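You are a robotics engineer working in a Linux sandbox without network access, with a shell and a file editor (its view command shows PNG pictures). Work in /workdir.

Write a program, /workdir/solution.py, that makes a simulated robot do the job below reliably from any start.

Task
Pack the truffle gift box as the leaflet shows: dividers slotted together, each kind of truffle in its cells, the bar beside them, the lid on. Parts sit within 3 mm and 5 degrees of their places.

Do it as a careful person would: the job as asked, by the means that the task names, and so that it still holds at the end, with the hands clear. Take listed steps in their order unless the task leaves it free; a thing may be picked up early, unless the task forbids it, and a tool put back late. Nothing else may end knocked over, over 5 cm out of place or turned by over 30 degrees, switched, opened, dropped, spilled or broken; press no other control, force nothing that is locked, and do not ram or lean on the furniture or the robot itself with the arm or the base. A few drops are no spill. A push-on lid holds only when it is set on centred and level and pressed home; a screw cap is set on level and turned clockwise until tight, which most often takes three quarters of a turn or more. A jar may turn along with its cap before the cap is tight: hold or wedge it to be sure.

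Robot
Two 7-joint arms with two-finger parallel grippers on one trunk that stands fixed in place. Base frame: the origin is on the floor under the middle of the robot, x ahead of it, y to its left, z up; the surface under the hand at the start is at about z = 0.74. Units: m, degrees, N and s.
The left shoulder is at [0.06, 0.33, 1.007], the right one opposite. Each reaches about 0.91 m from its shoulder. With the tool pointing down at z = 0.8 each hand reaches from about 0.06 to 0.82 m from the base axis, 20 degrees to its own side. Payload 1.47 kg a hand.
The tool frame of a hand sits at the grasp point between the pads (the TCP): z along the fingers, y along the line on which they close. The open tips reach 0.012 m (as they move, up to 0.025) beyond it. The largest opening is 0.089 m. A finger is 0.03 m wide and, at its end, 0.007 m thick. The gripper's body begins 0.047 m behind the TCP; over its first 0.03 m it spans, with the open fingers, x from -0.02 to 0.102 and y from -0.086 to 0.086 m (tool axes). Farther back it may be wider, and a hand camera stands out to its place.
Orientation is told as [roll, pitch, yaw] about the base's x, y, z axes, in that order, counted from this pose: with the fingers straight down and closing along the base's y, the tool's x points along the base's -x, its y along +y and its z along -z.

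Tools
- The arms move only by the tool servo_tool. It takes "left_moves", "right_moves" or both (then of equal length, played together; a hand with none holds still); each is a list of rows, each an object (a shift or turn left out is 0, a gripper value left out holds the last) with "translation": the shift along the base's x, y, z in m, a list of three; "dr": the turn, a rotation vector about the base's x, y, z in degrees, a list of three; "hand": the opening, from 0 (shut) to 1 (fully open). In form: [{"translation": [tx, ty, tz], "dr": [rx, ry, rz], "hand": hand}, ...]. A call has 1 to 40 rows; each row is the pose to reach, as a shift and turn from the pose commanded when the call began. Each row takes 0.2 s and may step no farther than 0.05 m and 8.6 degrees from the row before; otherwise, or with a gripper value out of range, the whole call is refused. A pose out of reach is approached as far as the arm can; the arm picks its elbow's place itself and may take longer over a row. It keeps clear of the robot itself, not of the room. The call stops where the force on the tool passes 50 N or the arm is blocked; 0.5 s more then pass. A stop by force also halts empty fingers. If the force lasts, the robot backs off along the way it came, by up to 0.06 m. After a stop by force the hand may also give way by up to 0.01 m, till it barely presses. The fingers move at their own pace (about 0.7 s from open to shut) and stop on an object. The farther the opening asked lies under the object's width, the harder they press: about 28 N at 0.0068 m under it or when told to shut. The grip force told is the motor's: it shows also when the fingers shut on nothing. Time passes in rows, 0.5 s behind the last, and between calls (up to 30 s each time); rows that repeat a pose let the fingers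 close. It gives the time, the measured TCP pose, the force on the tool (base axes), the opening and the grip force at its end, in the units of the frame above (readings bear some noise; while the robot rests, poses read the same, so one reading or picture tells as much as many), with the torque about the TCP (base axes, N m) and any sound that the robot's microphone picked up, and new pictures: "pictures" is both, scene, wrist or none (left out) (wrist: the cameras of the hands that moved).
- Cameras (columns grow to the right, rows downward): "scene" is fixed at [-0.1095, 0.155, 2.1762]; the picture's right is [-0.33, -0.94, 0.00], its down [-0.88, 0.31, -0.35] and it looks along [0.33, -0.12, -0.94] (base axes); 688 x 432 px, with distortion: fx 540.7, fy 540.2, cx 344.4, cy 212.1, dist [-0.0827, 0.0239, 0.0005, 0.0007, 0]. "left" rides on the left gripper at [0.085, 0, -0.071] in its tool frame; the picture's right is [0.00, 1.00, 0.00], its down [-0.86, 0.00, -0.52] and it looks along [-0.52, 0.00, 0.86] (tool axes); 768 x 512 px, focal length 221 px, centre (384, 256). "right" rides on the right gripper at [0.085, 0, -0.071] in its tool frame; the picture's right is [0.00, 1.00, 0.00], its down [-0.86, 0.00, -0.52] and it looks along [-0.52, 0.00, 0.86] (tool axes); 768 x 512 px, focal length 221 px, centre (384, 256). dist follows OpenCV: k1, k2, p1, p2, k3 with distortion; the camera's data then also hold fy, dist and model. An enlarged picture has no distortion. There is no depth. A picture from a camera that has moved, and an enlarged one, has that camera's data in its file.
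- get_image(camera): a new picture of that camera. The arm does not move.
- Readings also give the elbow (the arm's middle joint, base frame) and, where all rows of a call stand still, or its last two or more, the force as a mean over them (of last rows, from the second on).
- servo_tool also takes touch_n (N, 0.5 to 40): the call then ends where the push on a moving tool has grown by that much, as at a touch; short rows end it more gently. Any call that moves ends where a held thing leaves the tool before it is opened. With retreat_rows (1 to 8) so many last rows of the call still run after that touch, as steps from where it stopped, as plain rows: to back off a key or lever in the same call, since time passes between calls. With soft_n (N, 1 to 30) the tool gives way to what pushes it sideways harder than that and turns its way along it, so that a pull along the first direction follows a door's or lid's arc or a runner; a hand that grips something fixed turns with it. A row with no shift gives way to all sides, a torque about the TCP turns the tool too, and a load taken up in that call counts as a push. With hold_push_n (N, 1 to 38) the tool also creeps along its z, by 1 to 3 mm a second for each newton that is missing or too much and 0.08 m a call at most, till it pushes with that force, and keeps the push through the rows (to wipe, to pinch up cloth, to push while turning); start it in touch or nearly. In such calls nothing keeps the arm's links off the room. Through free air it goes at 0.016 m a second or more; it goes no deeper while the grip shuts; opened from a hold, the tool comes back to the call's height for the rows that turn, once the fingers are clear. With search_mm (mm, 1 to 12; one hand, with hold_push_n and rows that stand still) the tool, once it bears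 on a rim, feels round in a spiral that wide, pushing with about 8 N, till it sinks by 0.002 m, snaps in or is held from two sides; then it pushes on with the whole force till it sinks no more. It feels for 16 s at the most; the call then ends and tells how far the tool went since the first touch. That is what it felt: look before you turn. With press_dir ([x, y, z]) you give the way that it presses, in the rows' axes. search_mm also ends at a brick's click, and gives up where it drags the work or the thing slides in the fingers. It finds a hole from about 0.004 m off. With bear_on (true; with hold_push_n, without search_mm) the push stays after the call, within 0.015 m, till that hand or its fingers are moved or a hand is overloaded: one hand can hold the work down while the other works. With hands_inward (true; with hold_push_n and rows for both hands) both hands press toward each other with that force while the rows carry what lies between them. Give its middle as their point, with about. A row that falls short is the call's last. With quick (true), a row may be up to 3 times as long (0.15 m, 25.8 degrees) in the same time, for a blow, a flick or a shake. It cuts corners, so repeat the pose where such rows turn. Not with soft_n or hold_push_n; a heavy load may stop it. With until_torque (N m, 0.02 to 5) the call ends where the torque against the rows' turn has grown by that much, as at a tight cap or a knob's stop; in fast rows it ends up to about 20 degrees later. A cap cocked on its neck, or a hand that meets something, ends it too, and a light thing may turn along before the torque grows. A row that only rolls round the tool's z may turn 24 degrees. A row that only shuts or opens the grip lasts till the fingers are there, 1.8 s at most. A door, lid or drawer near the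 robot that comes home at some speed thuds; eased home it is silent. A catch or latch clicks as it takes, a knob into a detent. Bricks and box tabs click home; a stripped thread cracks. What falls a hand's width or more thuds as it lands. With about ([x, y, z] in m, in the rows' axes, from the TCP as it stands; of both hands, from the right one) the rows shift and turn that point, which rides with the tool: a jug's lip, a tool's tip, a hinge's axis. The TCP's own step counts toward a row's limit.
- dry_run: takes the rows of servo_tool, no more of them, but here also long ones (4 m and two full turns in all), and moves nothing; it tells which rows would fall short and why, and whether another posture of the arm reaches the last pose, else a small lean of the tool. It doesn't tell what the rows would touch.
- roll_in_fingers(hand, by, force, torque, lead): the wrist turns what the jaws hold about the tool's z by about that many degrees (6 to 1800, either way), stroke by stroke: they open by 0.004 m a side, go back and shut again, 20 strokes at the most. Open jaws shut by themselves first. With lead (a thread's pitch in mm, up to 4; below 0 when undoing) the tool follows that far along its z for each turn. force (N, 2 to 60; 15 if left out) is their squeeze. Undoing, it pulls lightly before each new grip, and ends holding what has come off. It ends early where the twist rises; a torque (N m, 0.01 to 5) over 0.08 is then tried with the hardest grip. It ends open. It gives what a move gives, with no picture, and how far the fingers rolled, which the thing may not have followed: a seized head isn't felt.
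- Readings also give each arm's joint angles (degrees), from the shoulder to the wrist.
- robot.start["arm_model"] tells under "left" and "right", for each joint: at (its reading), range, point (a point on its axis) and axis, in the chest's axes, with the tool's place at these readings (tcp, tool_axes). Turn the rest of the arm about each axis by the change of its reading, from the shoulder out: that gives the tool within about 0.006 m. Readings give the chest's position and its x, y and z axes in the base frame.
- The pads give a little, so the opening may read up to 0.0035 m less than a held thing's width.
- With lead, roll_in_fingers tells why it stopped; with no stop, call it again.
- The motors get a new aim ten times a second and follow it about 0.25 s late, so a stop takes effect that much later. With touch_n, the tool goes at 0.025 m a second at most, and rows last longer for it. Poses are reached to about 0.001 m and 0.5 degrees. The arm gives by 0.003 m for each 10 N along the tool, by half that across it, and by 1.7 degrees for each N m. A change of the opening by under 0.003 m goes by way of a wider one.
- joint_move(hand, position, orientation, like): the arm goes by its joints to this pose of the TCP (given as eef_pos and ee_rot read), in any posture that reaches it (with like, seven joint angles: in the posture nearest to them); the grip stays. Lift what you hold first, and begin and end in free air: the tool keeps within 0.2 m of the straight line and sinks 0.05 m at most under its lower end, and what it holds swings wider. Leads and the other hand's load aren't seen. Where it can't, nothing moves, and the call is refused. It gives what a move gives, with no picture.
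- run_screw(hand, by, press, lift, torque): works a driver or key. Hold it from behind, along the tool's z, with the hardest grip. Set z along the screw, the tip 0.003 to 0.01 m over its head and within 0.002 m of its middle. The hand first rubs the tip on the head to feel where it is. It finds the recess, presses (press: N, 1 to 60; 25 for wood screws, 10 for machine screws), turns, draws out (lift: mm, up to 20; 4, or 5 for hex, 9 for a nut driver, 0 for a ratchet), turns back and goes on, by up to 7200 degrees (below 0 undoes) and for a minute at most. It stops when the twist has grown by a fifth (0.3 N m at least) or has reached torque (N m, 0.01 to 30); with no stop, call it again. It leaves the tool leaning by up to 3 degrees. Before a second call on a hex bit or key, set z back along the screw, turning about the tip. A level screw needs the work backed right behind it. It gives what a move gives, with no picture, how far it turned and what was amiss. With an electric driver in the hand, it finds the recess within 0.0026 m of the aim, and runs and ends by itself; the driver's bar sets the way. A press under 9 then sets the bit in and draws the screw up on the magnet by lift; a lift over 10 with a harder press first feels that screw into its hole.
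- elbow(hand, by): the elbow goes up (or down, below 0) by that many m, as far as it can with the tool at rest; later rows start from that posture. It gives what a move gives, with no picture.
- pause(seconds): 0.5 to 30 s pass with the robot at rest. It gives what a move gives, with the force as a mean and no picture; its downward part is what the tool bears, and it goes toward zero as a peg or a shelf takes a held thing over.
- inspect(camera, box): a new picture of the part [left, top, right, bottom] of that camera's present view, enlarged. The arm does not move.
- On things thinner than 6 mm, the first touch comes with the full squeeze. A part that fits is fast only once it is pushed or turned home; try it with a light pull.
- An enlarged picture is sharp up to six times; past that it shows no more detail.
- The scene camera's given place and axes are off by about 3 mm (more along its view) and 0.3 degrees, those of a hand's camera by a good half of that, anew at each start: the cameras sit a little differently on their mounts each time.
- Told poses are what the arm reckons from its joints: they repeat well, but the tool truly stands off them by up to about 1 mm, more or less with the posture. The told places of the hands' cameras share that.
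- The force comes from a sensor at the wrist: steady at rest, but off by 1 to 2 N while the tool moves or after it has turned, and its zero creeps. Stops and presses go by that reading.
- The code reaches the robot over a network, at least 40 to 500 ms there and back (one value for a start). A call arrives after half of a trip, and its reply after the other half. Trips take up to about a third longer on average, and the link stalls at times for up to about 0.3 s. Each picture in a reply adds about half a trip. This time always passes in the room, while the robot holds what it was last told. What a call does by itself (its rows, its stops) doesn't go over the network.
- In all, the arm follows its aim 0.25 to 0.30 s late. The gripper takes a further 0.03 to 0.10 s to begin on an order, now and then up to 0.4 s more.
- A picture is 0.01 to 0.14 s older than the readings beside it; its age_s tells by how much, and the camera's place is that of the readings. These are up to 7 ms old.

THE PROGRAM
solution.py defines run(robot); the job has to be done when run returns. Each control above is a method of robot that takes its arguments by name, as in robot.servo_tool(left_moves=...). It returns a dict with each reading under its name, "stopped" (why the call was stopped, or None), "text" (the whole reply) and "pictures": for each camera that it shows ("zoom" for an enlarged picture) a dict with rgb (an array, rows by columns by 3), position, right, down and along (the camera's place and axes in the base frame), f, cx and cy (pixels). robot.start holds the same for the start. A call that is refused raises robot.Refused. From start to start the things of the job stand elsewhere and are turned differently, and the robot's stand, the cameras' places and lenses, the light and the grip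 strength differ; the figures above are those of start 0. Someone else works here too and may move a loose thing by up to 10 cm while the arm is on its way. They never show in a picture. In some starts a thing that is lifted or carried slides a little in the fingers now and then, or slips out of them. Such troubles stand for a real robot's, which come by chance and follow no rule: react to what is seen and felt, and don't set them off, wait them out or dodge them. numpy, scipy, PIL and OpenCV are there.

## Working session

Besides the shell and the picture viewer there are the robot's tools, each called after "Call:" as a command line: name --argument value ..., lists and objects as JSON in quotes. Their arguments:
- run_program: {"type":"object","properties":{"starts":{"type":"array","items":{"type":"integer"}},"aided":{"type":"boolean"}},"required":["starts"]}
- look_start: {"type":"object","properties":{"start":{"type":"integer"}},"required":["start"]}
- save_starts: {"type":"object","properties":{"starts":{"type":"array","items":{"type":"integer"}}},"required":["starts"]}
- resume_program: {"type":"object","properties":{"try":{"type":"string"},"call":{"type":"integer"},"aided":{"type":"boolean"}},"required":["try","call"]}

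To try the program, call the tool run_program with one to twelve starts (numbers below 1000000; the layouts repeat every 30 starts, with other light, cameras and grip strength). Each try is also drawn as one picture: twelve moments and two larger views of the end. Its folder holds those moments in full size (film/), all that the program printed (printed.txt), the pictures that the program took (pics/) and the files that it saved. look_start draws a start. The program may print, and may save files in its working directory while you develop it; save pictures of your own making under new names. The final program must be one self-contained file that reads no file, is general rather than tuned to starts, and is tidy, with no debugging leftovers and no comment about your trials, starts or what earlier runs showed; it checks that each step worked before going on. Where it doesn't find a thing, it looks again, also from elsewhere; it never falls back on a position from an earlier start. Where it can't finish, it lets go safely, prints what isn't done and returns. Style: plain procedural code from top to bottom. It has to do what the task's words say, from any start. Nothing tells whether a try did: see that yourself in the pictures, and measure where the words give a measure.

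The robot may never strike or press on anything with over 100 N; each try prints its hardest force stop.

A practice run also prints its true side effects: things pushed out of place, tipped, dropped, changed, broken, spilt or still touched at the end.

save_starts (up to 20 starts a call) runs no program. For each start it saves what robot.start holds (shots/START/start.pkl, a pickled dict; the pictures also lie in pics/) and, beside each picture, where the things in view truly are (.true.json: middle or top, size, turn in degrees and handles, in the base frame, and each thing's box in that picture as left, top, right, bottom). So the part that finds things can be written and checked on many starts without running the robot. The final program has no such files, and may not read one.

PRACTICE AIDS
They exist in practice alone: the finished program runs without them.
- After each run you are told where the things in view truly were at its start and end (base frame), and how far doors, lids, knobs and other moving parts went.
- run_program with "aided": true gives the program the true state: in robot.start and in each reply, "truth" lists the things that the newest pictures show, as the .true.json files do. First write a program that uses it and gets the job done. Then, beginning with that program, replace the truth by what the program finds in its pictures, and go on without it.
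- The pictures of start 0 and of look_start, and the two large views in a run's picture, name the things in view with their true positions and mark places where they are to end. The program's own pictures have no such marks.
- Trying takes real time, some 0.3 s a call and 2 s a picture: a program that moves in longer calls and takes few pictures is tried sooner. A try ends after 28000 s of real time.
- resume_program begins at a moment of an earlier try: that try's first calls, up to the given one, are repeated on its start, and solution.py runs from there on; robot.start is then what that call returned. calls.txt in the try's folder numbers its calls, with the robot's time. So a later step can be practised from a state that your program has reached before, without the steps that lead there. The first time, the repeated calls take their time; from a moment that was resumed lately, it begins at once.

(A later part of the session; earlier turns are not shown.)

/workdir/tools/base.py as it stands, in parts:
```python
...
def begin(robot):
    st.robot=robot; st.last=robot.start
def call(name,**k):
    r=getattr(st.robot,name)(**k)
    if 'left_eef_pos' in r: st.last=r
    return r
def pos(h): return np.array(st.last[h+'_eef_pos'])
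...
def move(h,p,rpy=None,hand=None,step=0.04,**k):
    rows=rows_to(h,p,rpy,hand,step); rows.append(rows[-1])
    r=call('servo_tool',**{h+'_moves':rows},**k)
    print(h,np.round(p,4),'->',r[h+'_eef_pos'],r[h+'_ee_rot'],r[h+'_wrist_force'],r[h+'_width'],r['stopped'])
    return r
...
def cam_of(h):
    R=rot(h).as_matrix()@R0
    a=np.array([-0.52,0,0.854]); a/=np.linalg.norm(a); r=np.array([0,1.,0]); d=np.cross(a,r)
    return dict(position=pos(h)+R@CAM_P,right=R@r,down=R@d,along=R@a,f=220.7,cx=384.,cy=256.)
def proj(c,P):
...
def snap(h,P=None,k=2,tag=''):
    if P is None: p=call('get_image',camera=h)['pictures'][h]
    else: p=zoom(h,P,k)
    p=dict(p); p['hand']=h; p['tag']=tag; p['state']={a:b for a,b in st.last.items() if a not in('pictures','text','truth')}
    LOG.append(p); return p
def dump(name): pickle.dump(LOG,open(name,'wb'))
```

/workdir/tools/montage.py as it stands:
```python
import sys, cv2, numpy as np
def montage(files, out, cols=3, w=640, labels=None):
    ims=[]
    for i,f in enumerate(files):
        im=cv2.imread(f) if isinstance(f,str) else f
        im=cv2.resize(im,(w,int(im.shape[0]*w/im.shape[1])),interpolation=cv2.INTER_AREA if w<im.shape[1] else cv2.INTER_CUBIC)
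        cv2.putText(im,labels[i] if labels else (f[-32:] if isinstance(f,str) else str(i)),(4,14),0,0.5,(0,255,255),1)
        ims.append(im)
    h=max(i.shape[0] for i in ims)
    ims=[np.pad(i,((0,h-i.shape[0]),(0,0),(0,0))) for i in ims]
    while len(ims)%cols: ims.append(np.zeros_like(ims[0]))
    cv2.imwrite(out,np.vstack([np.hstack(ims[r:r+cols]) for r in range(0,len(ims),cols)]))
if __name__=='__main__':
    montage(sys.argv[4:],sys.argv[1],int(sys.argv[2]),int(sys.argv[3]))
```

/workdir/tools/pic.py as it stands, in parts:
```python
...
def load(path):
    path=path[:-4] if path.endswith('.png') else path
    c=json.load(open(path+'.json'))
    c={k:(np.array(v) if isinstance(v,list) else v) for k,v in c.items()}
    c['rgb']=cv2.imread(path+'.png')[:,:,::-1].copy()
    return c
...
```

View /workdir/view/a.png

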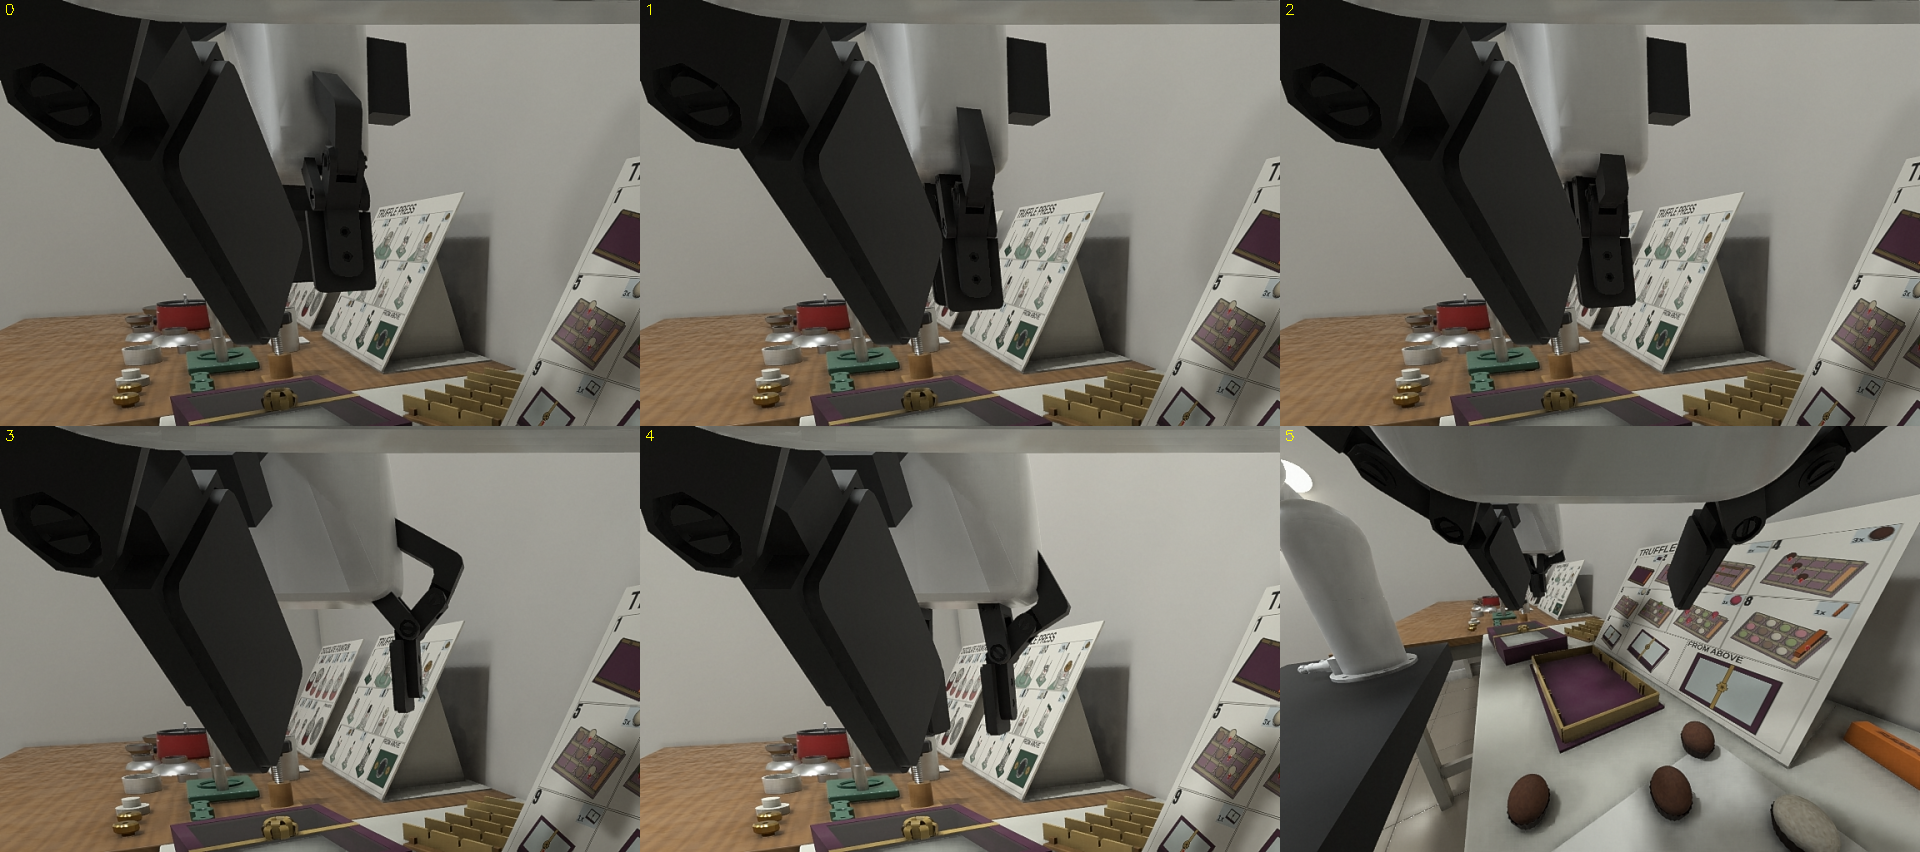

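```bash
cd /workdir; cat > tools/fit0.py <<'E'
import numpy as np, cv2, itertools
from scipy.spatial.transform import Rotation as Rot
from scipy.optimize import least_squares
NEUTRAL,PURPLE,GOLD,ORANGE,HIDDEN=range(5)
TINT=np.array([[0,0],[0.5,0.35],[0.2,-0.55],[0.7,-0.9],[0,0]])
def pose(R=np.eye(3),t=(0,0,0)):
    T=np.eye(4); T[:3,:3]=R; T[:3,3]=t; return T
def twist(v): return pose(Rot.from_rotvec(v[3:]).as_matrix(),v[:3])
def flat(x,y,z,yaw): return pose(Rot.from_euler('z',yaw).as_matrix(),(x,y,z))
def apply(T,P): return np.asarray(P)@T[:3,:3].T+T[:3,3]
inv=np.linalg.inv
def told(p): return pose(np.column_stack([p['right'],p['down'],p['along']]),p['position'])
def project(p,C,P):
    q=apply(inv(C),P); return q[...,:2]/np.maximum(q[...,2:],1e-3)*p['f']+[p['cx']-.5,p['cy']-.5]
def rays(p,C,uv):
    return np.concatenate([(uv-[p['cx']-.5,p['cy']-.5])/p['f'],np.ones_like(uv[...,:1])],-1)@C[:3,:3].T
def cast(bodies,o,d):
    depth=np.full(len(d),np.inf); mat=np.zeros(len(d),int)
    for T,blocks in bodies:
        b=np.array(blocks); oo=apply(inv(T),o); dd=d@T[:3,:3]; dd=np.where(abs(dd)<1e-12,1e-12,dd)[:,None]
        t0=(b[:,0:6:2]-oo)/dd; t1=(b[:,1:6:2]-oo)/dd
        near=np.minimum(t0,t1).max(2); far=np.maximum(t0,t1).min(2)
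        near[(near>far)|(near<0)]=np.inf
        k=near.argmin(1); t=near.min(1); m=t<depth
        depth[m]=t[m]; mat[m]=b[k[m],6]
    return depth,mat
def edge_points(blocks,gap):
    out=[]
    for i,b in enumerate(blocks):
        for ax in range(3):
            o=[a for a in range(3) if a!=ax]; L=b[2*ax+1]-b[2*ax]
            if L<0.004: continue
            n=max(1,int(L/gap))
            for s,t in itertools.product((0,1),(0,1)):
                f=np.zeros((n,3)); f[:,ax]=(np.arange(n)+.5)/n; f[:,o[0]]=s; f[:,o[1]]=t
                out.append(np.column_stack([f,np.full(n,i),np.full(n,ax)]))
    return np.vstack(out)
def place(blocks,E):
    b=np.array(blocks)[E[:,3].astype(int)]
    return b[:,0:6:2]+E[:,:3]*(b[:,1:6:2]-b[:,0:6:2])
def tint(rgb):
    l=np.log(np.maximum(rgb,0)+8); return np.stack([l[...,0]-l[...,1],l[...,2]-l[...,1]],-1)
def find_edges(p,C,bodies,i,reach,gap=0.003):
    T,blocks=bodies[i]; E=edge_points(blocks,gap); Q=place(blocks,E); P=apply(T,Q)
    uv=project(p,C,P); tg=project(p,C,P+1e-4*T[:3,:3].T[E[:,4].astype(int)])-uv
    tg/=np.linalg.norm(tg,axis=1,keepdims=True)+1e-12; n=tg@[[0,1],[-1,0]]
    z=apply(inv(C),P)[:,2]; H,W=p['rgb'].shape[:2]
    ok=(z>0.02)&(uv>6).all(1)&(uv<[W-7,H-7]).all(1)
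    E,uv,tg,n,z=E[ok],uv[ok],tg[ok],n[ok],z[ok]
    probes=uv[:,None]+np.array([-3,-.3,.3,3])[None,:,None]*n[:,None]
    d,m=cast(bodies,C[:3,3],rays(p,C,probes.reshape(-1,2))); d=d.reshape(-1,4); m=m.reshape(-1,4)
    ok=(abs(d[:,1:3].min(1)-z)<0.002)&(m[:,0]==m[:,1])&(m[:,2]==m[:,3])&(m[:,1]!=m[:,2])&(m!=HIDDEN).all(1)
    E,uv,tg,n,m=E[ok],uv[ok],tg[ok],n[ok],m[ok]
    if not len(E): return E,uv,n,np.zeros(0,bool),m
    s=np.arange(-2*reach-6,2*reach+7)*.5
    g=(uv[:,None,None]+s[None,:,None,None]*n[:,None,None]+np.arange(-2,3)[None,None,:,None]*tg[:,None,None]).astype(np.float32)
    prof=cv2.remap(p['rgb'].astype(np.float32),g[...,0].reshape(len(E),-1),g[...,1].reshape(len(E),-1),cv2.INTER_LINEAR,borderMode=cv2.BORDER_REPLICATE).reshape(len(E),len(s),5,3).mean(2)
    w=lambda k: prof[:,6+k:len(s)-6+k]
    A=(w(4)+w(5)+w(6))/3; B=(w(-4)+w(-5)+w(-6))/3
    want=(TINT[m[:,2]]-TINT[m[:,1]])[:,None]
    got=tint(A)-tint(B)
    match=np.linalg.norm(got-want,axis=2)/np.linalg.norm(want,axis=2)
    u=(A-B)/(np.linalg.norm(A-B,axis=2,keepdims=True)+1e-6)
    grad=((w(2)-w(-2))*u).sum(2)
    score=grad*np.clip(1.5*(0.85-match),0,1)
    k=score.argmax(1); r=np.arange(len(E))
    win=prof[r[:,None],k[:,None]+np.arange(2,11)]
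    f=((win-B[r,k][:,None])*u[r,k][:,None]).sum(2)/(np.linalg.norm((A-B)[r,k],axis=1)[:,None]+1e-6)
    off=s[k+6]+2-.5*np.trapezoid(f,axis=1)
    good=(score[r,k]>3)&(abs(off-s[k+6])<1)&(k>0)&(k<score.shape[1]-1)
    return E,uv+off[:,None]*n,n,good,m
E
cat > tools/ba_box.py <<'E'
import sys,pickle; sys.path.insert(0,'tools')
from fit0 import *
L=[p for p in pickle.load(open('runs/006_start0/log.pkl','rb')) if p['tag']=='box']
names='tb Li Wi Lo Wo top sx0 sx1 sy0 sy1 Lb Wb'.split()
s0=np.array([.003,.114,.072,.1165,.0745,.027,.094,.112,-.06,.06,.123,.081])
def boxm(s):
    tb,Li,Wi,Lo,Wo,top,sx0,sx1,sy0,sy1,Lb,Wb=s
    B=[(-Lb,Lb,-Wb,Wb,0,tb,PURPLE),(-Li,Li,Wi,Wo,tb,top,GOLD),(-Li,Li,-Wo,-Wi,tb,top,GOLD),(Li,Lo,-Wi,Wi,tb,top,GOLD),(-Lo,-Li,-Wi,Wi,tb,top,GOLD),(sx0,sx1,sy0,sy1,tb-1e-5,tb+1e-4,ORANGE)]
    for i in range(4):
        x=-.066+.048*i
        B+=[(x-.006,x+.006,Wi-.006,Wi,tb,top-.002,HIDDEN),(x-.006,x+.006,-Wi,-Wi+.006,tb,top-.002,HIDDEN)]
    return B
T0=flat(.428,.042,.74,np.radians(-92))
X=np.zeros((len(L),6)); s=s0.copy()
cam=lambda i,x: told(L[i])@twist(x)
for reach in (10,6,3,2):
    obs=[]
    for i,p in enumerate(L):
        E,uv,n,good,m=find_edges(p,cam(i,X[i]),[(T0,boxm(s))],0,reach); obs.append((E[good],uv[good],n[good]))
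    def res(v):
        XX=v[:-len(s)].reshape(-1,6); ss=v[-len(s):]; B=boxm(ss)
        r=[((project(L[i],cam(i,XX[i]),apply(T0,place(B,E)))-uv)*n).sum(1) for i,(E,uv,n) in enumerate(obs)]
        return np.concatenate(r+[(ss[-2:]-s0[-2:])*1e6])
    o=least_squares(res,np.r_[X.ravel(),s],loss='soft_l1',f_scale=0.3,x_scale=1e-3,max_nfev=15)
    X=o.x[:-len(s)].reshape(-1,6); s=o.x[-len(s):]
    print(reach,[len(x[0]) for x in obs],np.median(abs(o.fun)),dict(zip(names,np.round(s*1000,2).tolist())))
for i,p in enumerate(L):
    C=cam(i,X[i]); D=inv(told(p))@C
    print(p['hand'],np.round(D[:3,3]*1000,2),np.round(Rot.from_matrix(D[:3,:3]).as_rotvec(degrees=True),2),p['state'][p['hand']+'_ee_rot'])
pickle.dump((X,s),open('view/ba.pkl','wb'))
ims=[]
for i in (0,7,10,15):
    p=L[i]; im=cv2.resize(p['rgb'][:,:,::-1],None,fx=1.25,fy=1.25); E,uv,n=obs[i]
    r=((project(p,cam(i,X[i]),apply(T0,place(boxm(s),E)))-uv)*n).sum(1)
    for q,e in zip(uv,r): cv2.circle(im,tuple(int(round(v*1.25)) for v in q),1,(0,255,0) if abs(e)<.4 else (0,0,255),-1)
    ims.append(im[:512*5//4])
from montage import montage
montage(ims,'view/a.png',2,960)
E
time python3 tools/ba_box.py
```

```text
10 [551, 466, 638, 540, 306, 628, 559, 649, 554, 649, 546, 476, 522, 645, 433, 623, 576, 546, 645, 609] 0.3570501893592531 {'tb': 4.31, 'Li': 113.94, 'Wi': 71.76, 'Lo': 116.0, 'Wo': 75.15, 'top': 23.48, 'sx0': 92.68, 'sx1': 111.75, 'sy0': -60.42, 'sy1': 59.95, 'Lb': 123.0, 'Wb': 80.93}
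6 [590, 386, 626, 502, 326, 656, 635, 714, 538, 674, 590, 381, 502, 604, 474, 652, 629, 591, 644, 667] 0.3316509277284794 {'tb': 4.26, 'Li': 113.93, 'Wi': 71.77, 'Lo': 116.02, 'Wo': 75.23, 'top': 23.42, 'sx0': 92.67, 'sx1': 111.75, 'sy0': -60.44, 'sy1': 59.94, 'Lb': 123.0, 'Wb': 81.0}
3 [586, 390, 611, 496, 312, 656, 601, 708, 542, 668, 586, 391, 510, 605, 478, 650, 592, 574, 641, 669] 0.23760286286116394 {'tb': 6.15, 'Li': 114.11, 'Wi': 71.93, 'Lo': 116.66, 'Wo': 75.48, 'top': 24.94, 'sx0': 92.74, 'sx1': 111.89, 'sy0': -60.25, 'sy1': 60.38, 'Lb': 123.0, 'Wb': 81.0}
2 [589, 392, 622, 491, 340, 644, 628, 711, 445, 657, 562, 378, 493, 639, 474, 637, 594, 554, 644, 641] 0.1518888303592847 {'tb': 5.87, 'Li': 114.17, 'Wi': 72.04, 'Lo': 116.41, 'Wo': 75.47, 'top': 24.92, 'sx0': 92.82, 'sx1': 111.94, 'sy0': -60.39, 'sy1': 60.2, 'Lb': 123.0, 'Wb': 81.0}
right [-0.31  2.86 -1.83] [0.03 0.31 0.19] [0.2, -0.2, -0.3]
right [-1.    2.4  -2.06] [0.02 0.39 0.16] [0.1, 0.3, 0.1]
right [-1.05  3.76 -1.1 ] [0.06 0.29 0.13] [-0.1, -0.3, 40.0]
right [ 0.43  4.61 -1.56] [0.54 0.11 0.05] [0.0, 0.2, -45.2]
right [-0.78  4.65 -0.46] [0.73 0.1  0.02] [-0.2, -0.1, -89.9]
right [-0.95  1.7  -2.02] [-0.21  0.18  0.24] [0.3, -24.9, 0.0]
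right [ 0.08  4.15 -0.75] [0.25 0.21 0.23] [24.7, 0.0, 0.2]
right [-1.3   1.94 -0.94] [-0.19  0.39  0.3 ] [25.3, -20.1, -20.2]
right [-2.45  2.28 -1.75] [0.01 0.47 0.2 ] [-15.0, -10.0, 0.1]
right [-1.84  1.61 -1.75] [-0.23  0.37  0.32] [-0.2, -14.8, 0.1]
left [ 1.24 -0.55 -3.22] [ 0.1   0.28 -0.17] [-0.2, -0.1, 0.1]
left [ 1.1  -0.22 -3.46] [ 0.09  0.28 -0.18] [-0.2, 0.1, 0.0]
left [ 1.78 -0.04 -3.39] [ 0.23  0.16 -0.22] [0.4, 0.1, -19.9]
left [ 0.15  0.99 -2.98] [ 0.18  0.38 -0.11] [0.0, -0.1, 44.9]
left [-0.58  1.64 -2.48] [ 0.2   0.31 -0.09] [0.0, 0.0, 89.9]
left [-0.49 -1.73 -3.96] [-0.23  0.45  0.08] [0.1, -25.0, -0.1]
left [-0.28 -2.71 -3.21] [-0.31  0.41  0.09] [-18.9, -5.9, 1.2]
left [-0.46 -2.68 -4.16] [-0.38  0.35  0.08] [-25.1, -19.8, 20.3]
left [ 2.29 -0.18 -3.4 ] [ 0.04  0.05 -0.26] [15.0, -9.8, 0.0]
left [ 0.21 -1.69 -3.9 ] [-0.23  0.37 -0.06] [0.2, -15.3, -0.4]
real	0m11.235s
user	0m16.943s
sys	0m0.368s
```

View /workdir/view/a.png

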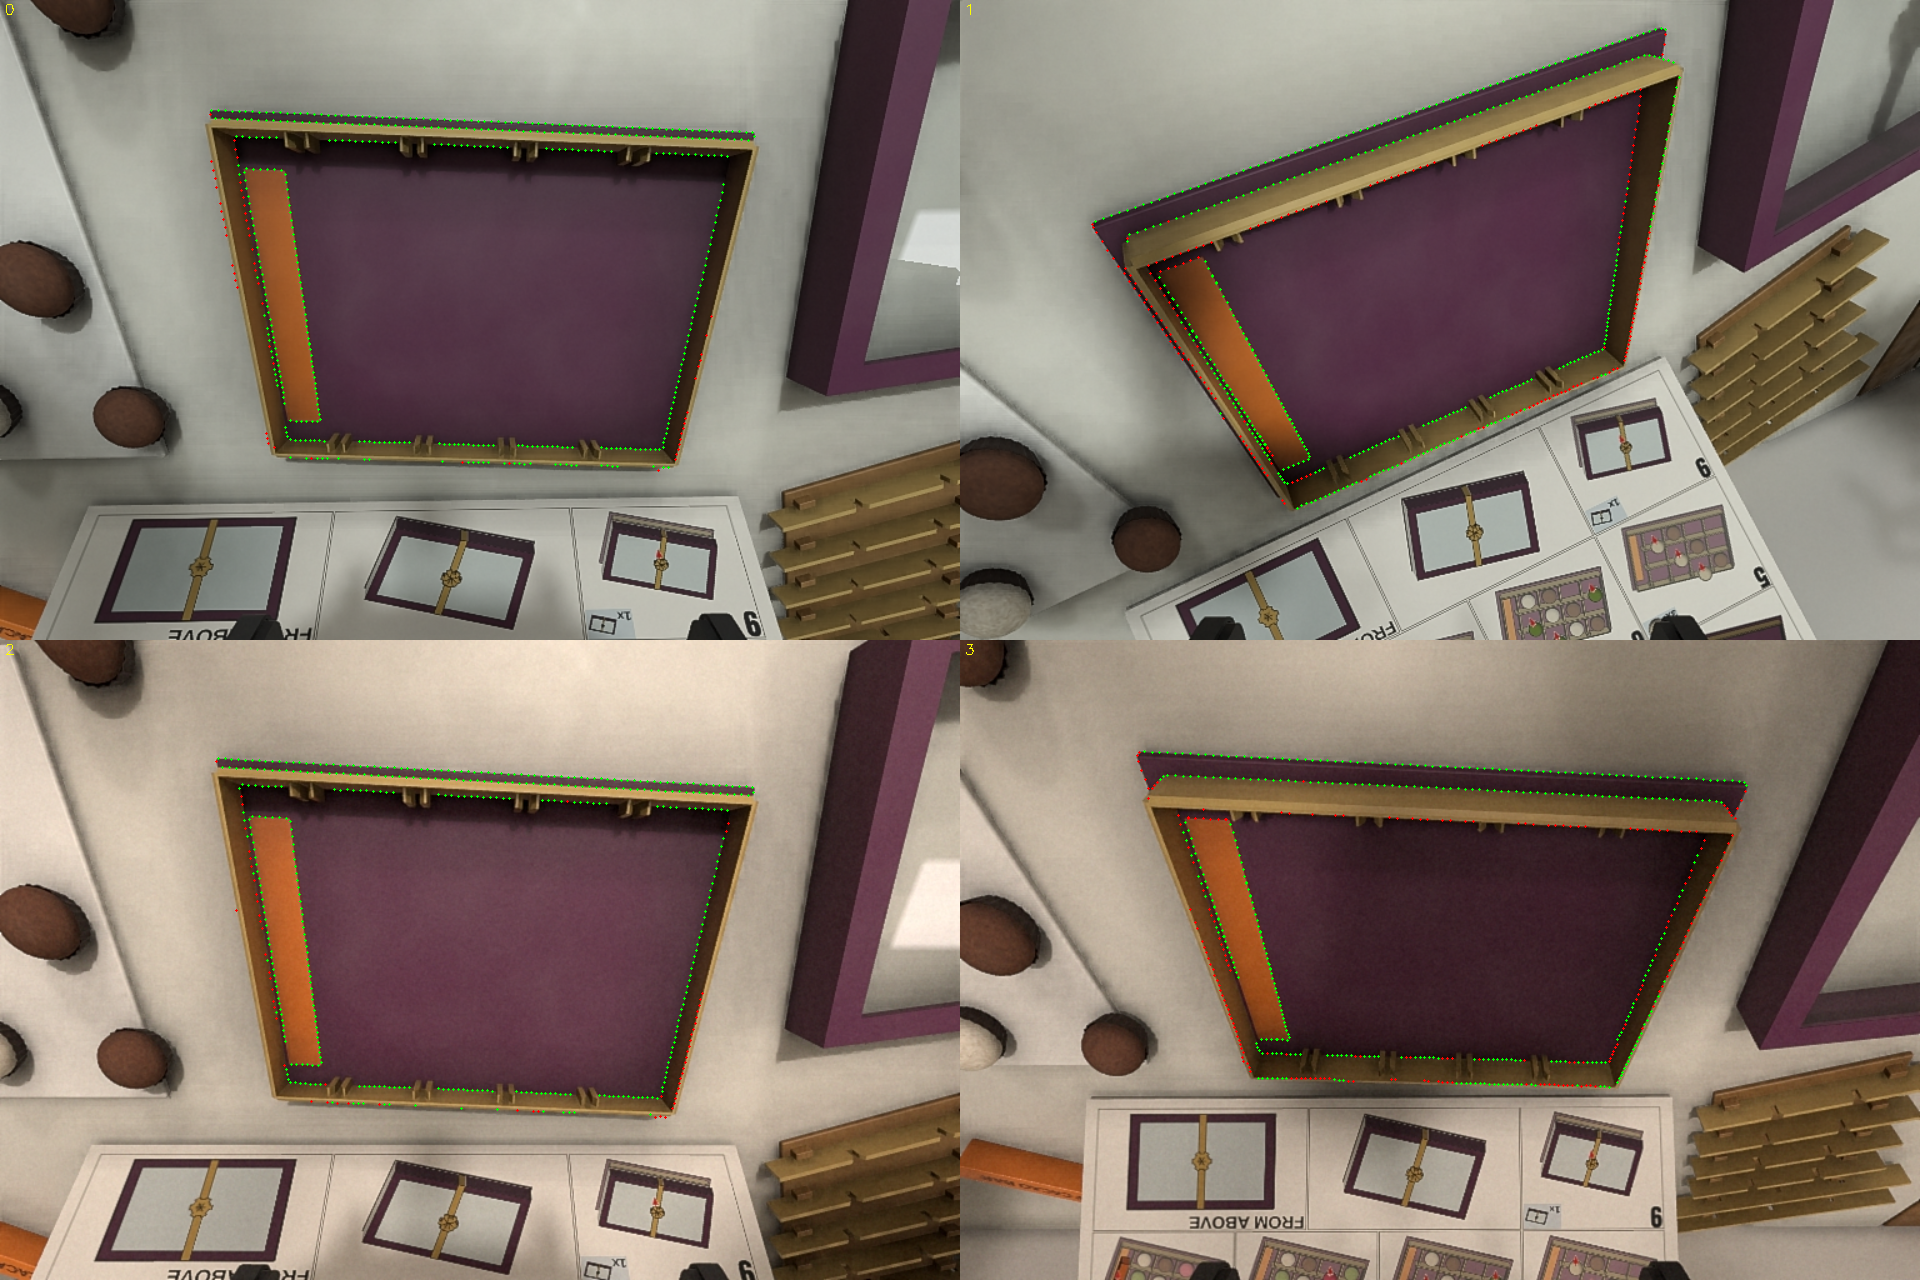

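```bash
cd /workdir; cat tools/base.py > solution.py; cat >> solution.py <<'E'
def run(robot):
    begin(robot)
    move('left',[0.45,0.45,1.0],[0,0,20])
    move('right',[0.45,0.04,0.9],[0,0,0])
    rng=np.random.default_rng(0)
    for mode in range(4):
      for k in range(5):
        d=rng.uniform(-0.0015,0.0015,3)
        lift=np.array([0,0,[0.002,0.004,0.002,0.01][mode]])
        tw=[[0,0,0],[0,0,0],[1.5,1.5,1.5],[0,0,0]][mode]
        if mode==3: rows=[{'translation':(d+lift*(1-i/5)).tolist()} for i in range(6)]
        else: rows=[{'translation':(d+lift).tolist(),'dr':tw}]*2+[{'translation':d.tolist()}]*2
        if mode==0 and k==0: c=np.zeros(3)
        c=c+d
        r=call('servo_tool',right_moves=rows)
        print(mode,np.round((pos('right')-c-[0.45,0.04,0.9])*1000,1),r['right_ee_rot'])
    move('right',[0.33,-0.06,0.9],[0,-40,0])
    move('right',[0.33,-0.075,0.815],[0,-42,0]); 
    snap('right',[0.348,-0.072,0.755],6,'a')
    snap('right',[0.50,-0.072,0.755],6,'a')
    snap('right',[0.407,-0.174,0.762],6,'a')
    move('right',[0.43,-0.06,0.9],[0,0,0])
    move('right',[0.44,-0.06,0.82],[0,0,0])
    snap('right',[0.355,-0.072,0.767],6,'a')
    snap('right',[0.358,-0.035,0.767],6,'a')
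    move('right',[0.45,-0.25,1.0],[0,0,0])
    move('left',[0.30,0.22,0.9],[0,-40,10])
    move('left',[0.28,0.22,0.825],[0,-42,10])
    snap('left',[0.27,0.21,0.755],3,'a')
    snap('left',[0.365,0.31,0.785],6,'a')
    move('left',[0.30,0.22,0.92],[0,0,10])
    move('left',[0.55,0.33,0.9],[0,0,109])
    move('left',[0.545,0.435,0.82],[0,0,109])
    snap('left',[0.544,0.353,0.752],6,'a')
    move('left',[0.64,0.36,0.84],[0,0,19])
    move('left',[0.68,0.37,0.81],[0,0,19])
    snap('left',[0.654,0.339,0.752],1.4,'a')
    dump('log.pkl')
E
```

```text
(no output)
```

Call:
run_program --starts '[0]'

```text
start 0: the program ran to its end; ended at 68 s after 43 calls; force stops 0; side effects: none; picture: runs/007_start0/film.png
truly, at the start (base frame, m): gift box middle [0.428, 0.042, 0.753], turned -92.0 degrees; short card divider middle [0.529, 0.298, 0.755], turned -71.0 degrees; short card divider middle [0.56, 0.308, 0.755], turned -71.0 degrees; short card divider middle [0.591, 0.319, 0.755], turned -71.0 degrees; short card divider middle [0.623, 0.329, 0.755], turned -71.0 degrees; long card divider middle [0.654, 0.339, 0.755], turned -71.0 degrees; long card divider middle [0.685, 0.349, 0.755], turned -71.0 degrees; cocoa truffle middle [0.303, -0.117, 0.756], turned 0.0 degrees; cocoa truffle middle [0.407, -0.174, 0.762], turned 47.0 degrees; cocoa truffle middle [0.475, -0.153, 0.762], turned 3.0 degrees; coconut truffle middle [0.276, -0.238, 0.756], turned -112.0 degrees; coconut truffle middle [0.397, -0.263, 0.762], turned 150.0 degrees; coconut truffle middle [0.47, -0.237, 0.762], turned 22.0 degrees; pistachio truffle middle [0.295, -0.357, 0.76], turned 22.0 degrees; pistachio truffle middle [0.405, -0.317, 0.762], turned -90.0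 degrees; pistachio truffle middle [0.469, -0.317, 0.762], turned -90.0 degrees
truly, at the end (base frame, m): gift box middle [0.399, 0.031, 0.753], turned -92.0 degrees; short card divider middle [0.529, 0.298, 0.755], turned -71.0 degrees; short card divider middle [0.56, 0.308, 0.755], turned -71.0 degrees; short card divider middle [0.591, 0.319, 0.755], turned -71.0 degrees; short card divider middle [0.623, 0.329, 0.755], turned -71.0 degrees; long card divider middle [0.654, 0.339, 0.755], turned -71.0 degrees; long card divider middle [0.685, 0.349, 0.755], turned -71.0 degrees; cocoa truffle middle [0.303, -0.117, 0.756], turned 0.0 degrees; cocoa truffle middle [0.407, -0.174, 0.762], turned 47.0 degrees; cocoa truffle middle [0.475, -0.153, 0.762], turned 3.0 degrees; coconut truffle middle [0.276, -0.238, 0.756], turned -112.0 degrees; coconut truffle middle [0.397, -0.263, 0.762], turned 150.0 degrees; coconut truffle middle [0.47, -0.237, 0.762], turned 22.0 degrees; pistachio truffle middle [0.295, -0.357, 0.76], turned 22.0 degrees; pistachio truffle middle [0.405, -0.317, 0.762], turned -90.0 degrees; pistachio truffle middle [0.469, -0.317, 0.762], turned -90.0 degrees
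left [0.45 0.45 1.  ] -> [0.4498, 0.4498, 1.0002] [-0.2, -0.1, 19.8] [0.0, -0.1, -0.3] 0.0888 None
right [0.45 0.04 0.9 ] -> [0.4495, 0.0398, 0.8995] [0.1, -0.1, -0.1] [-0.4, 0.0, 0.2] 0.0888 None
0 [-0.8 -0.5  0.1] [0.1, -0.1, -0.1]
0 [ 0.1 -0.2  0.1] [0.2, -0.1, -0.1]
0 [-0.2 -0.7 -0.3] [0.1, -0.1, -0.1]
0 [-0.5 -0.3 -0.6] [0.2, -0.1, -0.1]
0 [-0.3 -0.2 -0.4] [0.2, -0.1, -0.1]
1 [ 0.1 -0.1  0.1] [0.1, -0.1, -0.1]
1 [ 0.   0.2 -0.1] [0.1, -0.1, -0.1]
1 [ 0.1 -0.1 -0. ] [0.1, -0.1, -0.1]
1 [-0.1 -0.2 -0.4] [0.1, -0.1, -0.1]
1 [-0.1 -0.1  0.4] [0.2, -0.1, -0.1]
2 [-0.1 -0.4  0.5] [0.1, 0.1, 0.1]
2 [-0.5  0.4  0.7] [0.3, -0.1, 0.1]
2 [-0.   0.   0.5] [0.1, 0.0, -0.1]
2 [-0.6  0.4 -0.1] [0.1, 0.0, 0.0]
2 [-0.5 -0.3  0. ] [0.0, 0.1, 0.2]
3 [-0.2 -0.2 -0.3] [0.0, 0.1, 0.2]
3 [ 0.1 -0.2 -0.5] [0.0, 0.1, 0.2]
3 [ 0.1  0.4 -0.8] [0.0, 0.1, 0.2]
3 [-0.  0. -0.] [0.0, 0.1, 0.2]
3 [-0.   0.3  0. ] [0.0, 0.1, 0.2]
right [ 0.33 -0.06  0.9 ] -> [0.3302, -0.0602, 0.9004] [0.1, -40.0, -0.2] [0.4, -0.1, -0.4] 0.0888 None
right [ 0.33  -0.075  0.815] -> [0.3292, -0.0756, 0.8145] [0.0, -42.0, 0.2] [0.4, 0.2, -0.2] 0.0888 None
right [ 0.43 -0.06  0.9 ] -> [0.4308, -0.0596, 0.8998] [0.1, -0.1, -0.2] [-0.5, -0.2, 0.0] 0.0888 None
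right [ 0.44 -0.06  0.82] -> [0.4391, -0.0597, 0.8201] [-0.4, 0.1, -0.1] [-0.3, 0.6, 0.1] 0.0888 None
right [ 0.45 -0.25  1.  ] -> [0.4508, -0.2502, 1.0003] [0.3, -0.2, 0.3] [-0.1, 0.1, 0.1] 0.0888 None
left [0.3  0.22 0.9 ] -> [0.3, 0.2201, 0.8992] [-0.2, -39.9, 10.3] [-0.3, 0.4, 0.2] 0.0888 None
left [0.28  0.22  0.825] -> [0.2969, 0.2198, 0.8875] [0.2, -40.0, 10.0] [0.0, 0.7, 0.3] 0.0888 None
left [0.3  0.22 0.92] -> [0.3006, 0.2195, 0.9205] [-0.1, -0.1, 10.0] [-0.7, 0.3, 0.0] 0.0888 None
left [0.55 0.33 0.9 ] -> [0.5503, 0.3308, 0.9002] [0.3, 0.0, 109.0] [-0.7, 0.4, -0.6] 0.0888 None
left [0.545 0.435 0.82 ] -> [0.5446, 0.4349, 0.8192] [0.2, 0.0, 109.4] [-0.8, 0.1, -0.7] 0.0888 None
left [0.64 0.36 0.84] -> [0.6397, 0.3594, 0.8405] [-0.5, 0.2, 18.6] [-0.6, 0.4, -0.1] 0.0888 None
left [0.68 0.37 0.81] -> [0.6802, 0.3704, 0.8096] [0.3, -0.2, 19.1] [-0.8, 0.1, 0.1] 0.0888 None
```

```bash
cd /workdir; head -22 runs/007_start0/printed.txt | cut -c1-130; python3 - <<'E'
import pickle,sys,cv2,glob,numpy as np
sys.path.insert(0,'tools')
from montage import montage
L=pickle.load(open('runs/007_start0/log.pkl','rb'))
F=[np.clip(p['rgb'][::-1,::-1,::-1]*1.25,0,255).astype(np.uint8) for p in L]
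montage(F,'view/a.png',3,660)
E
```

```text
left [0.45 0.45 1.  ] -> [0.4498, 0.4498, 1.0002] [-0.2, -0.1, 19.8] [0.0, -0.1, -0.3] 0.0888 None
right [0.45 0.04 0.9 ] -> [0.4495, 0.0398, 0.8995] [0.1, -0.1, -0.1] [-0.4, 0.0, 0.2] 0.0888 None
0 [-0.8 -0.5  0.1] [0.1, -0.1, -0.1]
0 [ 0.1 -0.2  0.1] [0.2, -0.1, -0.1]
0 [-0.2 -0.7 -0.3] [0.1, -0.1, -0.1]
0 [-0.5 -0.3 -0.6] [0.2, -0.1, -0.1]
0 [-0.3 -0.2 -0.4] [0.2, -0.1, -0.1]
1 [ 0.1 -0.1  0.1] [0.1, -0.1, -0.1]
1 [ 0.   0.2 -0.1] [0.1, -0.1, -0.1]
1 [ 0.1 -0.1 -0. ] [0.1, -0.1, -0.1]
1 [-0.1 -0.2 -0.4] [0.1, -0.1, -0.1]
1 [-0.1 -0.1  0.4] [0.2, -0.1, -0.1]
2 [-0.1 -0.4  0.5] [0.1, 0.1, 0.1]
2 [-0.5  0.4  0.7] [0.3, -0.1, 0.1]
2 [-0.   0.   0.5] [0.1, 0.0, -0.1]
2 [-0.6  0.4 -0.1] [0.1, 0.0, 0.0]
2 [-0.5 -0.3  0. ] [0.0, 0.1, 0.2]
3 [-0.2 -0.2 -0.3] [0.0, 0.1, 0.2]
3 [ 0.1 -0.2 -0.5] [0.0, 0.1, 0.2]
3 [ 0.1  0.4 -0.8] [0.0, 0.1, 0.2]
3 [-0.  0. -0.] [0.0, 0.1, 0.2]
3 [-0.   0.3  0. ] [0.0, 0.1, 0.2]
```

View /workdir/view/a.png

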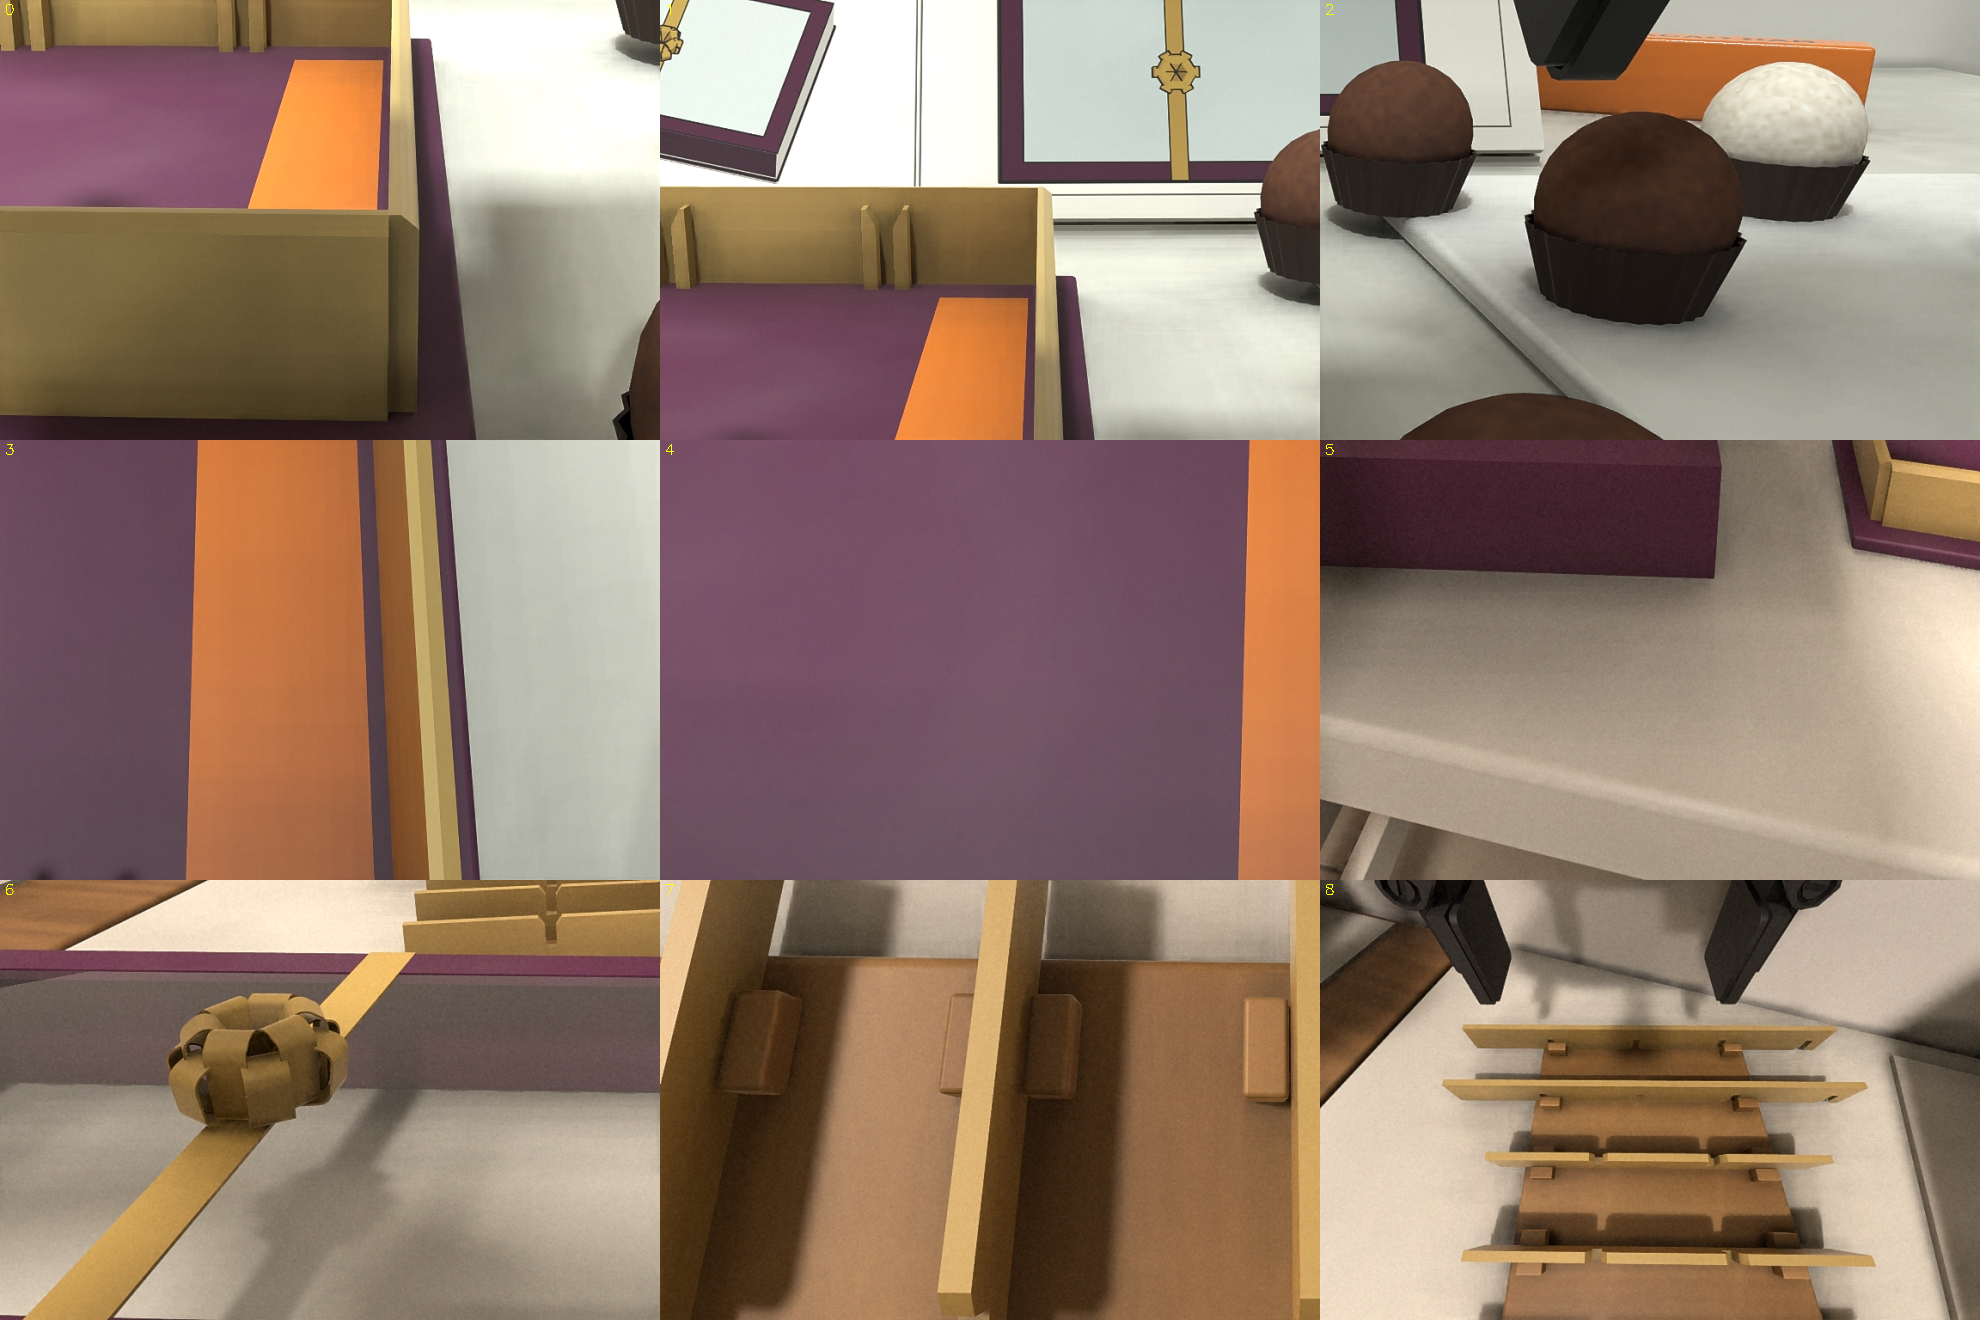

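```bash
cd /workdir; python3 - <<'E'
s=open('tools/ba_box.py').read()
s=s.replace("names='tb Li Wi Lo Wo top sx0 sx1 sy0 sy1 Lb Wb'.split()","names='tb Lb Wb tw top tt ch sx0 sx1 sy0 sy1 zb Li Wi'.split()")
s=s.replace("s0=np.array([.003,.114,.072,.1165,.0745,.027,.094,.112,-.06,.06,.123,.081])","s0=np.array([.004,.1227,.0807,.003,.027,.001,.002,.093,.112,-.06,.06,.0003,.114,.072])")
s=s.replace("tb,Li,Wi,Lo,Wo,top,sx0,sx1,sy0,sy1,Lb,Wb=s","tb,Lb,Wb,tw,top,tt,ch,sx0,sx1,sy0,sy1,zb,Li,Wi=s")
a=s.index("    B=[(-Lb"); b=s.index("    for i in range(4)")
s=s[:a]+"""    B=[(-Lb,Lb,-Wb,Wb,zb,tb,PURPLE),(sx0,sx1,sy0,sy1,tb-1e-5,tb+1e-4,ORANGE)]
    for t,z0,z1 in ((tw,tb,top-ch),(tt,top-ch,top)):
        B+=[(-Li,Li,Wi,Wi+t,z0,z1,GOLD),(-Li,Li,-Wi-t,-Wi,z0,z1,GOLD),(Li,Li+t,-Wi,Wi,z0,z1,GOLD),(-Li-t,-Li,-Wi,Wi,z0,z1,GOLD)]
"""+s[b:]
s=s.replace("(ss[-2:]-s0[-2:])*1e6","(ss[-2:]-s0[-2:])*[1e6,10],(ss[:1]-s0[:1])*1e6").replace("(10,6,3,2)","(10,6,3,2,2)")
s+='''
# hand-eye: told_i @ H = G @ C_i
for h in ('right','left'):
    I=[i for i,p in enumerate(L) if p['hand']==h]
    def rr(v):
        H=twist(v[:6]); Tb=T0@twist([v[6],v[7],v[8],0,0,v[9]]); out=[]
        for i in I:
            seen=told(L[i])@H@inv(cam(i,X[i]))@T0   # box pose as seen through H
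            D=inv(Tb)@seen; out.append(np.r_[D[:3,3]*1000,Rot.from_matrix(D[:3,:3]).as_rotvec(degrees=True)*3])
        return np.concatenate(out)
    o=least_squares(rr,np.zeros(10),x_scale=1e-3)
    print(h,'t',np.round(o.x[:3]*1000,2),'r',np.round(np.degrees(o.x[3:6]),2),'box',np.round(o.x[6:9]*1000,2),np.degrees(o.x[9])); print(np.round(o.fun.reshape(-1,6)/[1,1,1,3,3,3],2))
'''
open('tools/ba_box.py','w').write(s)
E
time python3 tools/ba_box.py | grep -v '^right \[\|^left \['
```

```text
10 [556, 438, 650, 534, 308, 615, 561, 625, 538, 649, 547, 467, 514, 650, 431, 615, 576, 532, 743, 614] 0.3054669156496146 {'tb': 4.0, 'Lb': 122.59, 'Wb': 80.9, 'tw': 3.32, 'top': 25.42, 'tt': 0.4, 'ch': 3.92, 'sx0': 92.64, 'sx1': 111.76, 'sy0': -60.4, 'sy1': 60.06, 'zb': -1.33, 'Li': 114.0, 'Wi': 72.0}
6 [612, 478, 622, 544, 276, 648, 670, 673, 456, 663, 607, 472, 527, 649, 433, 646, 609, 557, 632, 666] 0.18212934060537384 {'tb': 4.0, 'Lb': 122.61, 'Wb': 80.94, 'tw': 3.36, 'top': 25.17, 'tt': 0.78, 'ch': 4.29, 'sx0': 92.76, 'sx1': 111.83, 'sy0': -60.29, 'sy1': 60.08, 'zb': -1.5, 'Li': 114.0, 'Wi': 72.05}
3 [611, 478, 653, 536, 296, 637, 603, 677, 433, 660, 599, 476, 526, 615, 480, 647, 574, 551, 636, 667] 0.17434264196662275 {'tb': 4.0, 'Lb': 122.67, 'Wb': 80.94, 'tw': 3.34, 'top': 25.37, 'tt': 0.53, 'ch': 4.56, 'sx0': 92.76, 'sx1': 111.86, 'sy0': -60.28, 'sy1': 60.09, 'zb': -1.38, 'Li': 114.0, 'Wi': 72.03}
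2 [558, 449, 611, 561, 342, 637, 594, 676, 427, 625, 580, 473, 494, 609, 484, 639, 594, 542, 627, 639] 0.16047089089292815 {'tb': 4.0, 'Lb': 122.65, 'Wb': 80.93, 'tw': 3.36, 'top': 25.35, 'tt': 0.43, 'ch': 5.1, 'sx0': 92.77, 'sx1': 111.87, 'sy0': -60.26, 'sy1': 60.05, 'zb': -1.43, 'Li': 114.0, 'Wi': 72.02}
2 [572, 443, 610, 529, 346, 631, 600, 685, 436, 635, 563, 485, 486, 611, 488, 633, 600, 541, 631, 638] 0.16267178349605274 {'tb': 4.0, 'Lb': 122.64, 'Wb': 80.92, 'tw': 3.34, 'top': 25.42, 'tt': 0.33, 'ch': 4.91, 'sx0': 92.76, 'sx1': 111.88, 'sy0': -60.25, 'sy1': 60.09, 'zb': -1.35, 'Li': 114.0, 'Wi': 72.02}
right t [-1.71  3.15  0.19] r [0.34 0.08 0.4 ] box [ 1.39 -0.38  0.56] -0.27582926456642454
[[ 0.62 -0.04 -0.3   0.18 -0.17 -0.01]
 [ 0.72 -0.07 -0.53  0.17 -0.15 -0.08]
 [ 0.29 -0.02  0.09  0.22 -0.36 -0.03]
 [ 0.   -0.25 -0.03  1.03  0.04 -0.04]
 [ 0.26  0.27  0.21  0.38 -0.13 -0.05]
 [-0.54  0.42  0.14 -0.28  0.15  0.14]
 [ 0.1  -0.55 -0.32  0.34 -0.06  0.07]
 [-0.35 -0.66 -0.14 -0.27  0.05  0.22]
 [-0.67  0.56  0.45 -0.27 -0.4  -0.25]
 [-0.44  0.34  0.46 -0.41  0.03  0.03]]
left t [ 0.14 -0.12 -2.56] r [ 0.2  -0.03  0.42] box [ 1.01 -0.07  1.55] -0.6231898203739141
[[ 0.31  0.15  0.08  0.24  0.01 -0.02]
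 [ 0.38 -0.21 -0.79  0.49  0.21 -0.06]
 [ 0.17 -0.02 -0.38  0.81  0.13 -0.02]
 [ 0.14 -0.05 -0.28  0.43 -0.24  0.01]
 [ 0.5   0.01 -0.01  0.13 -0.14  0.03]
 [-0.23 -0.02  0.17 -0.24  0.07  0.06]
 [-0.15  0.03  0.84 -0.26 -0.21 -0.03]
 [-0.71  0.18  0.42 -0.15 -0.13 -0.08]
 [-0.08 -0.23 -0.16 -0.33  0.19  0.09]
 [-0.32  0.15  0.1  -0.3   0.09  0.03]]
real	0m18.044s
user	0m25.794s
sys	0m0.346s
```

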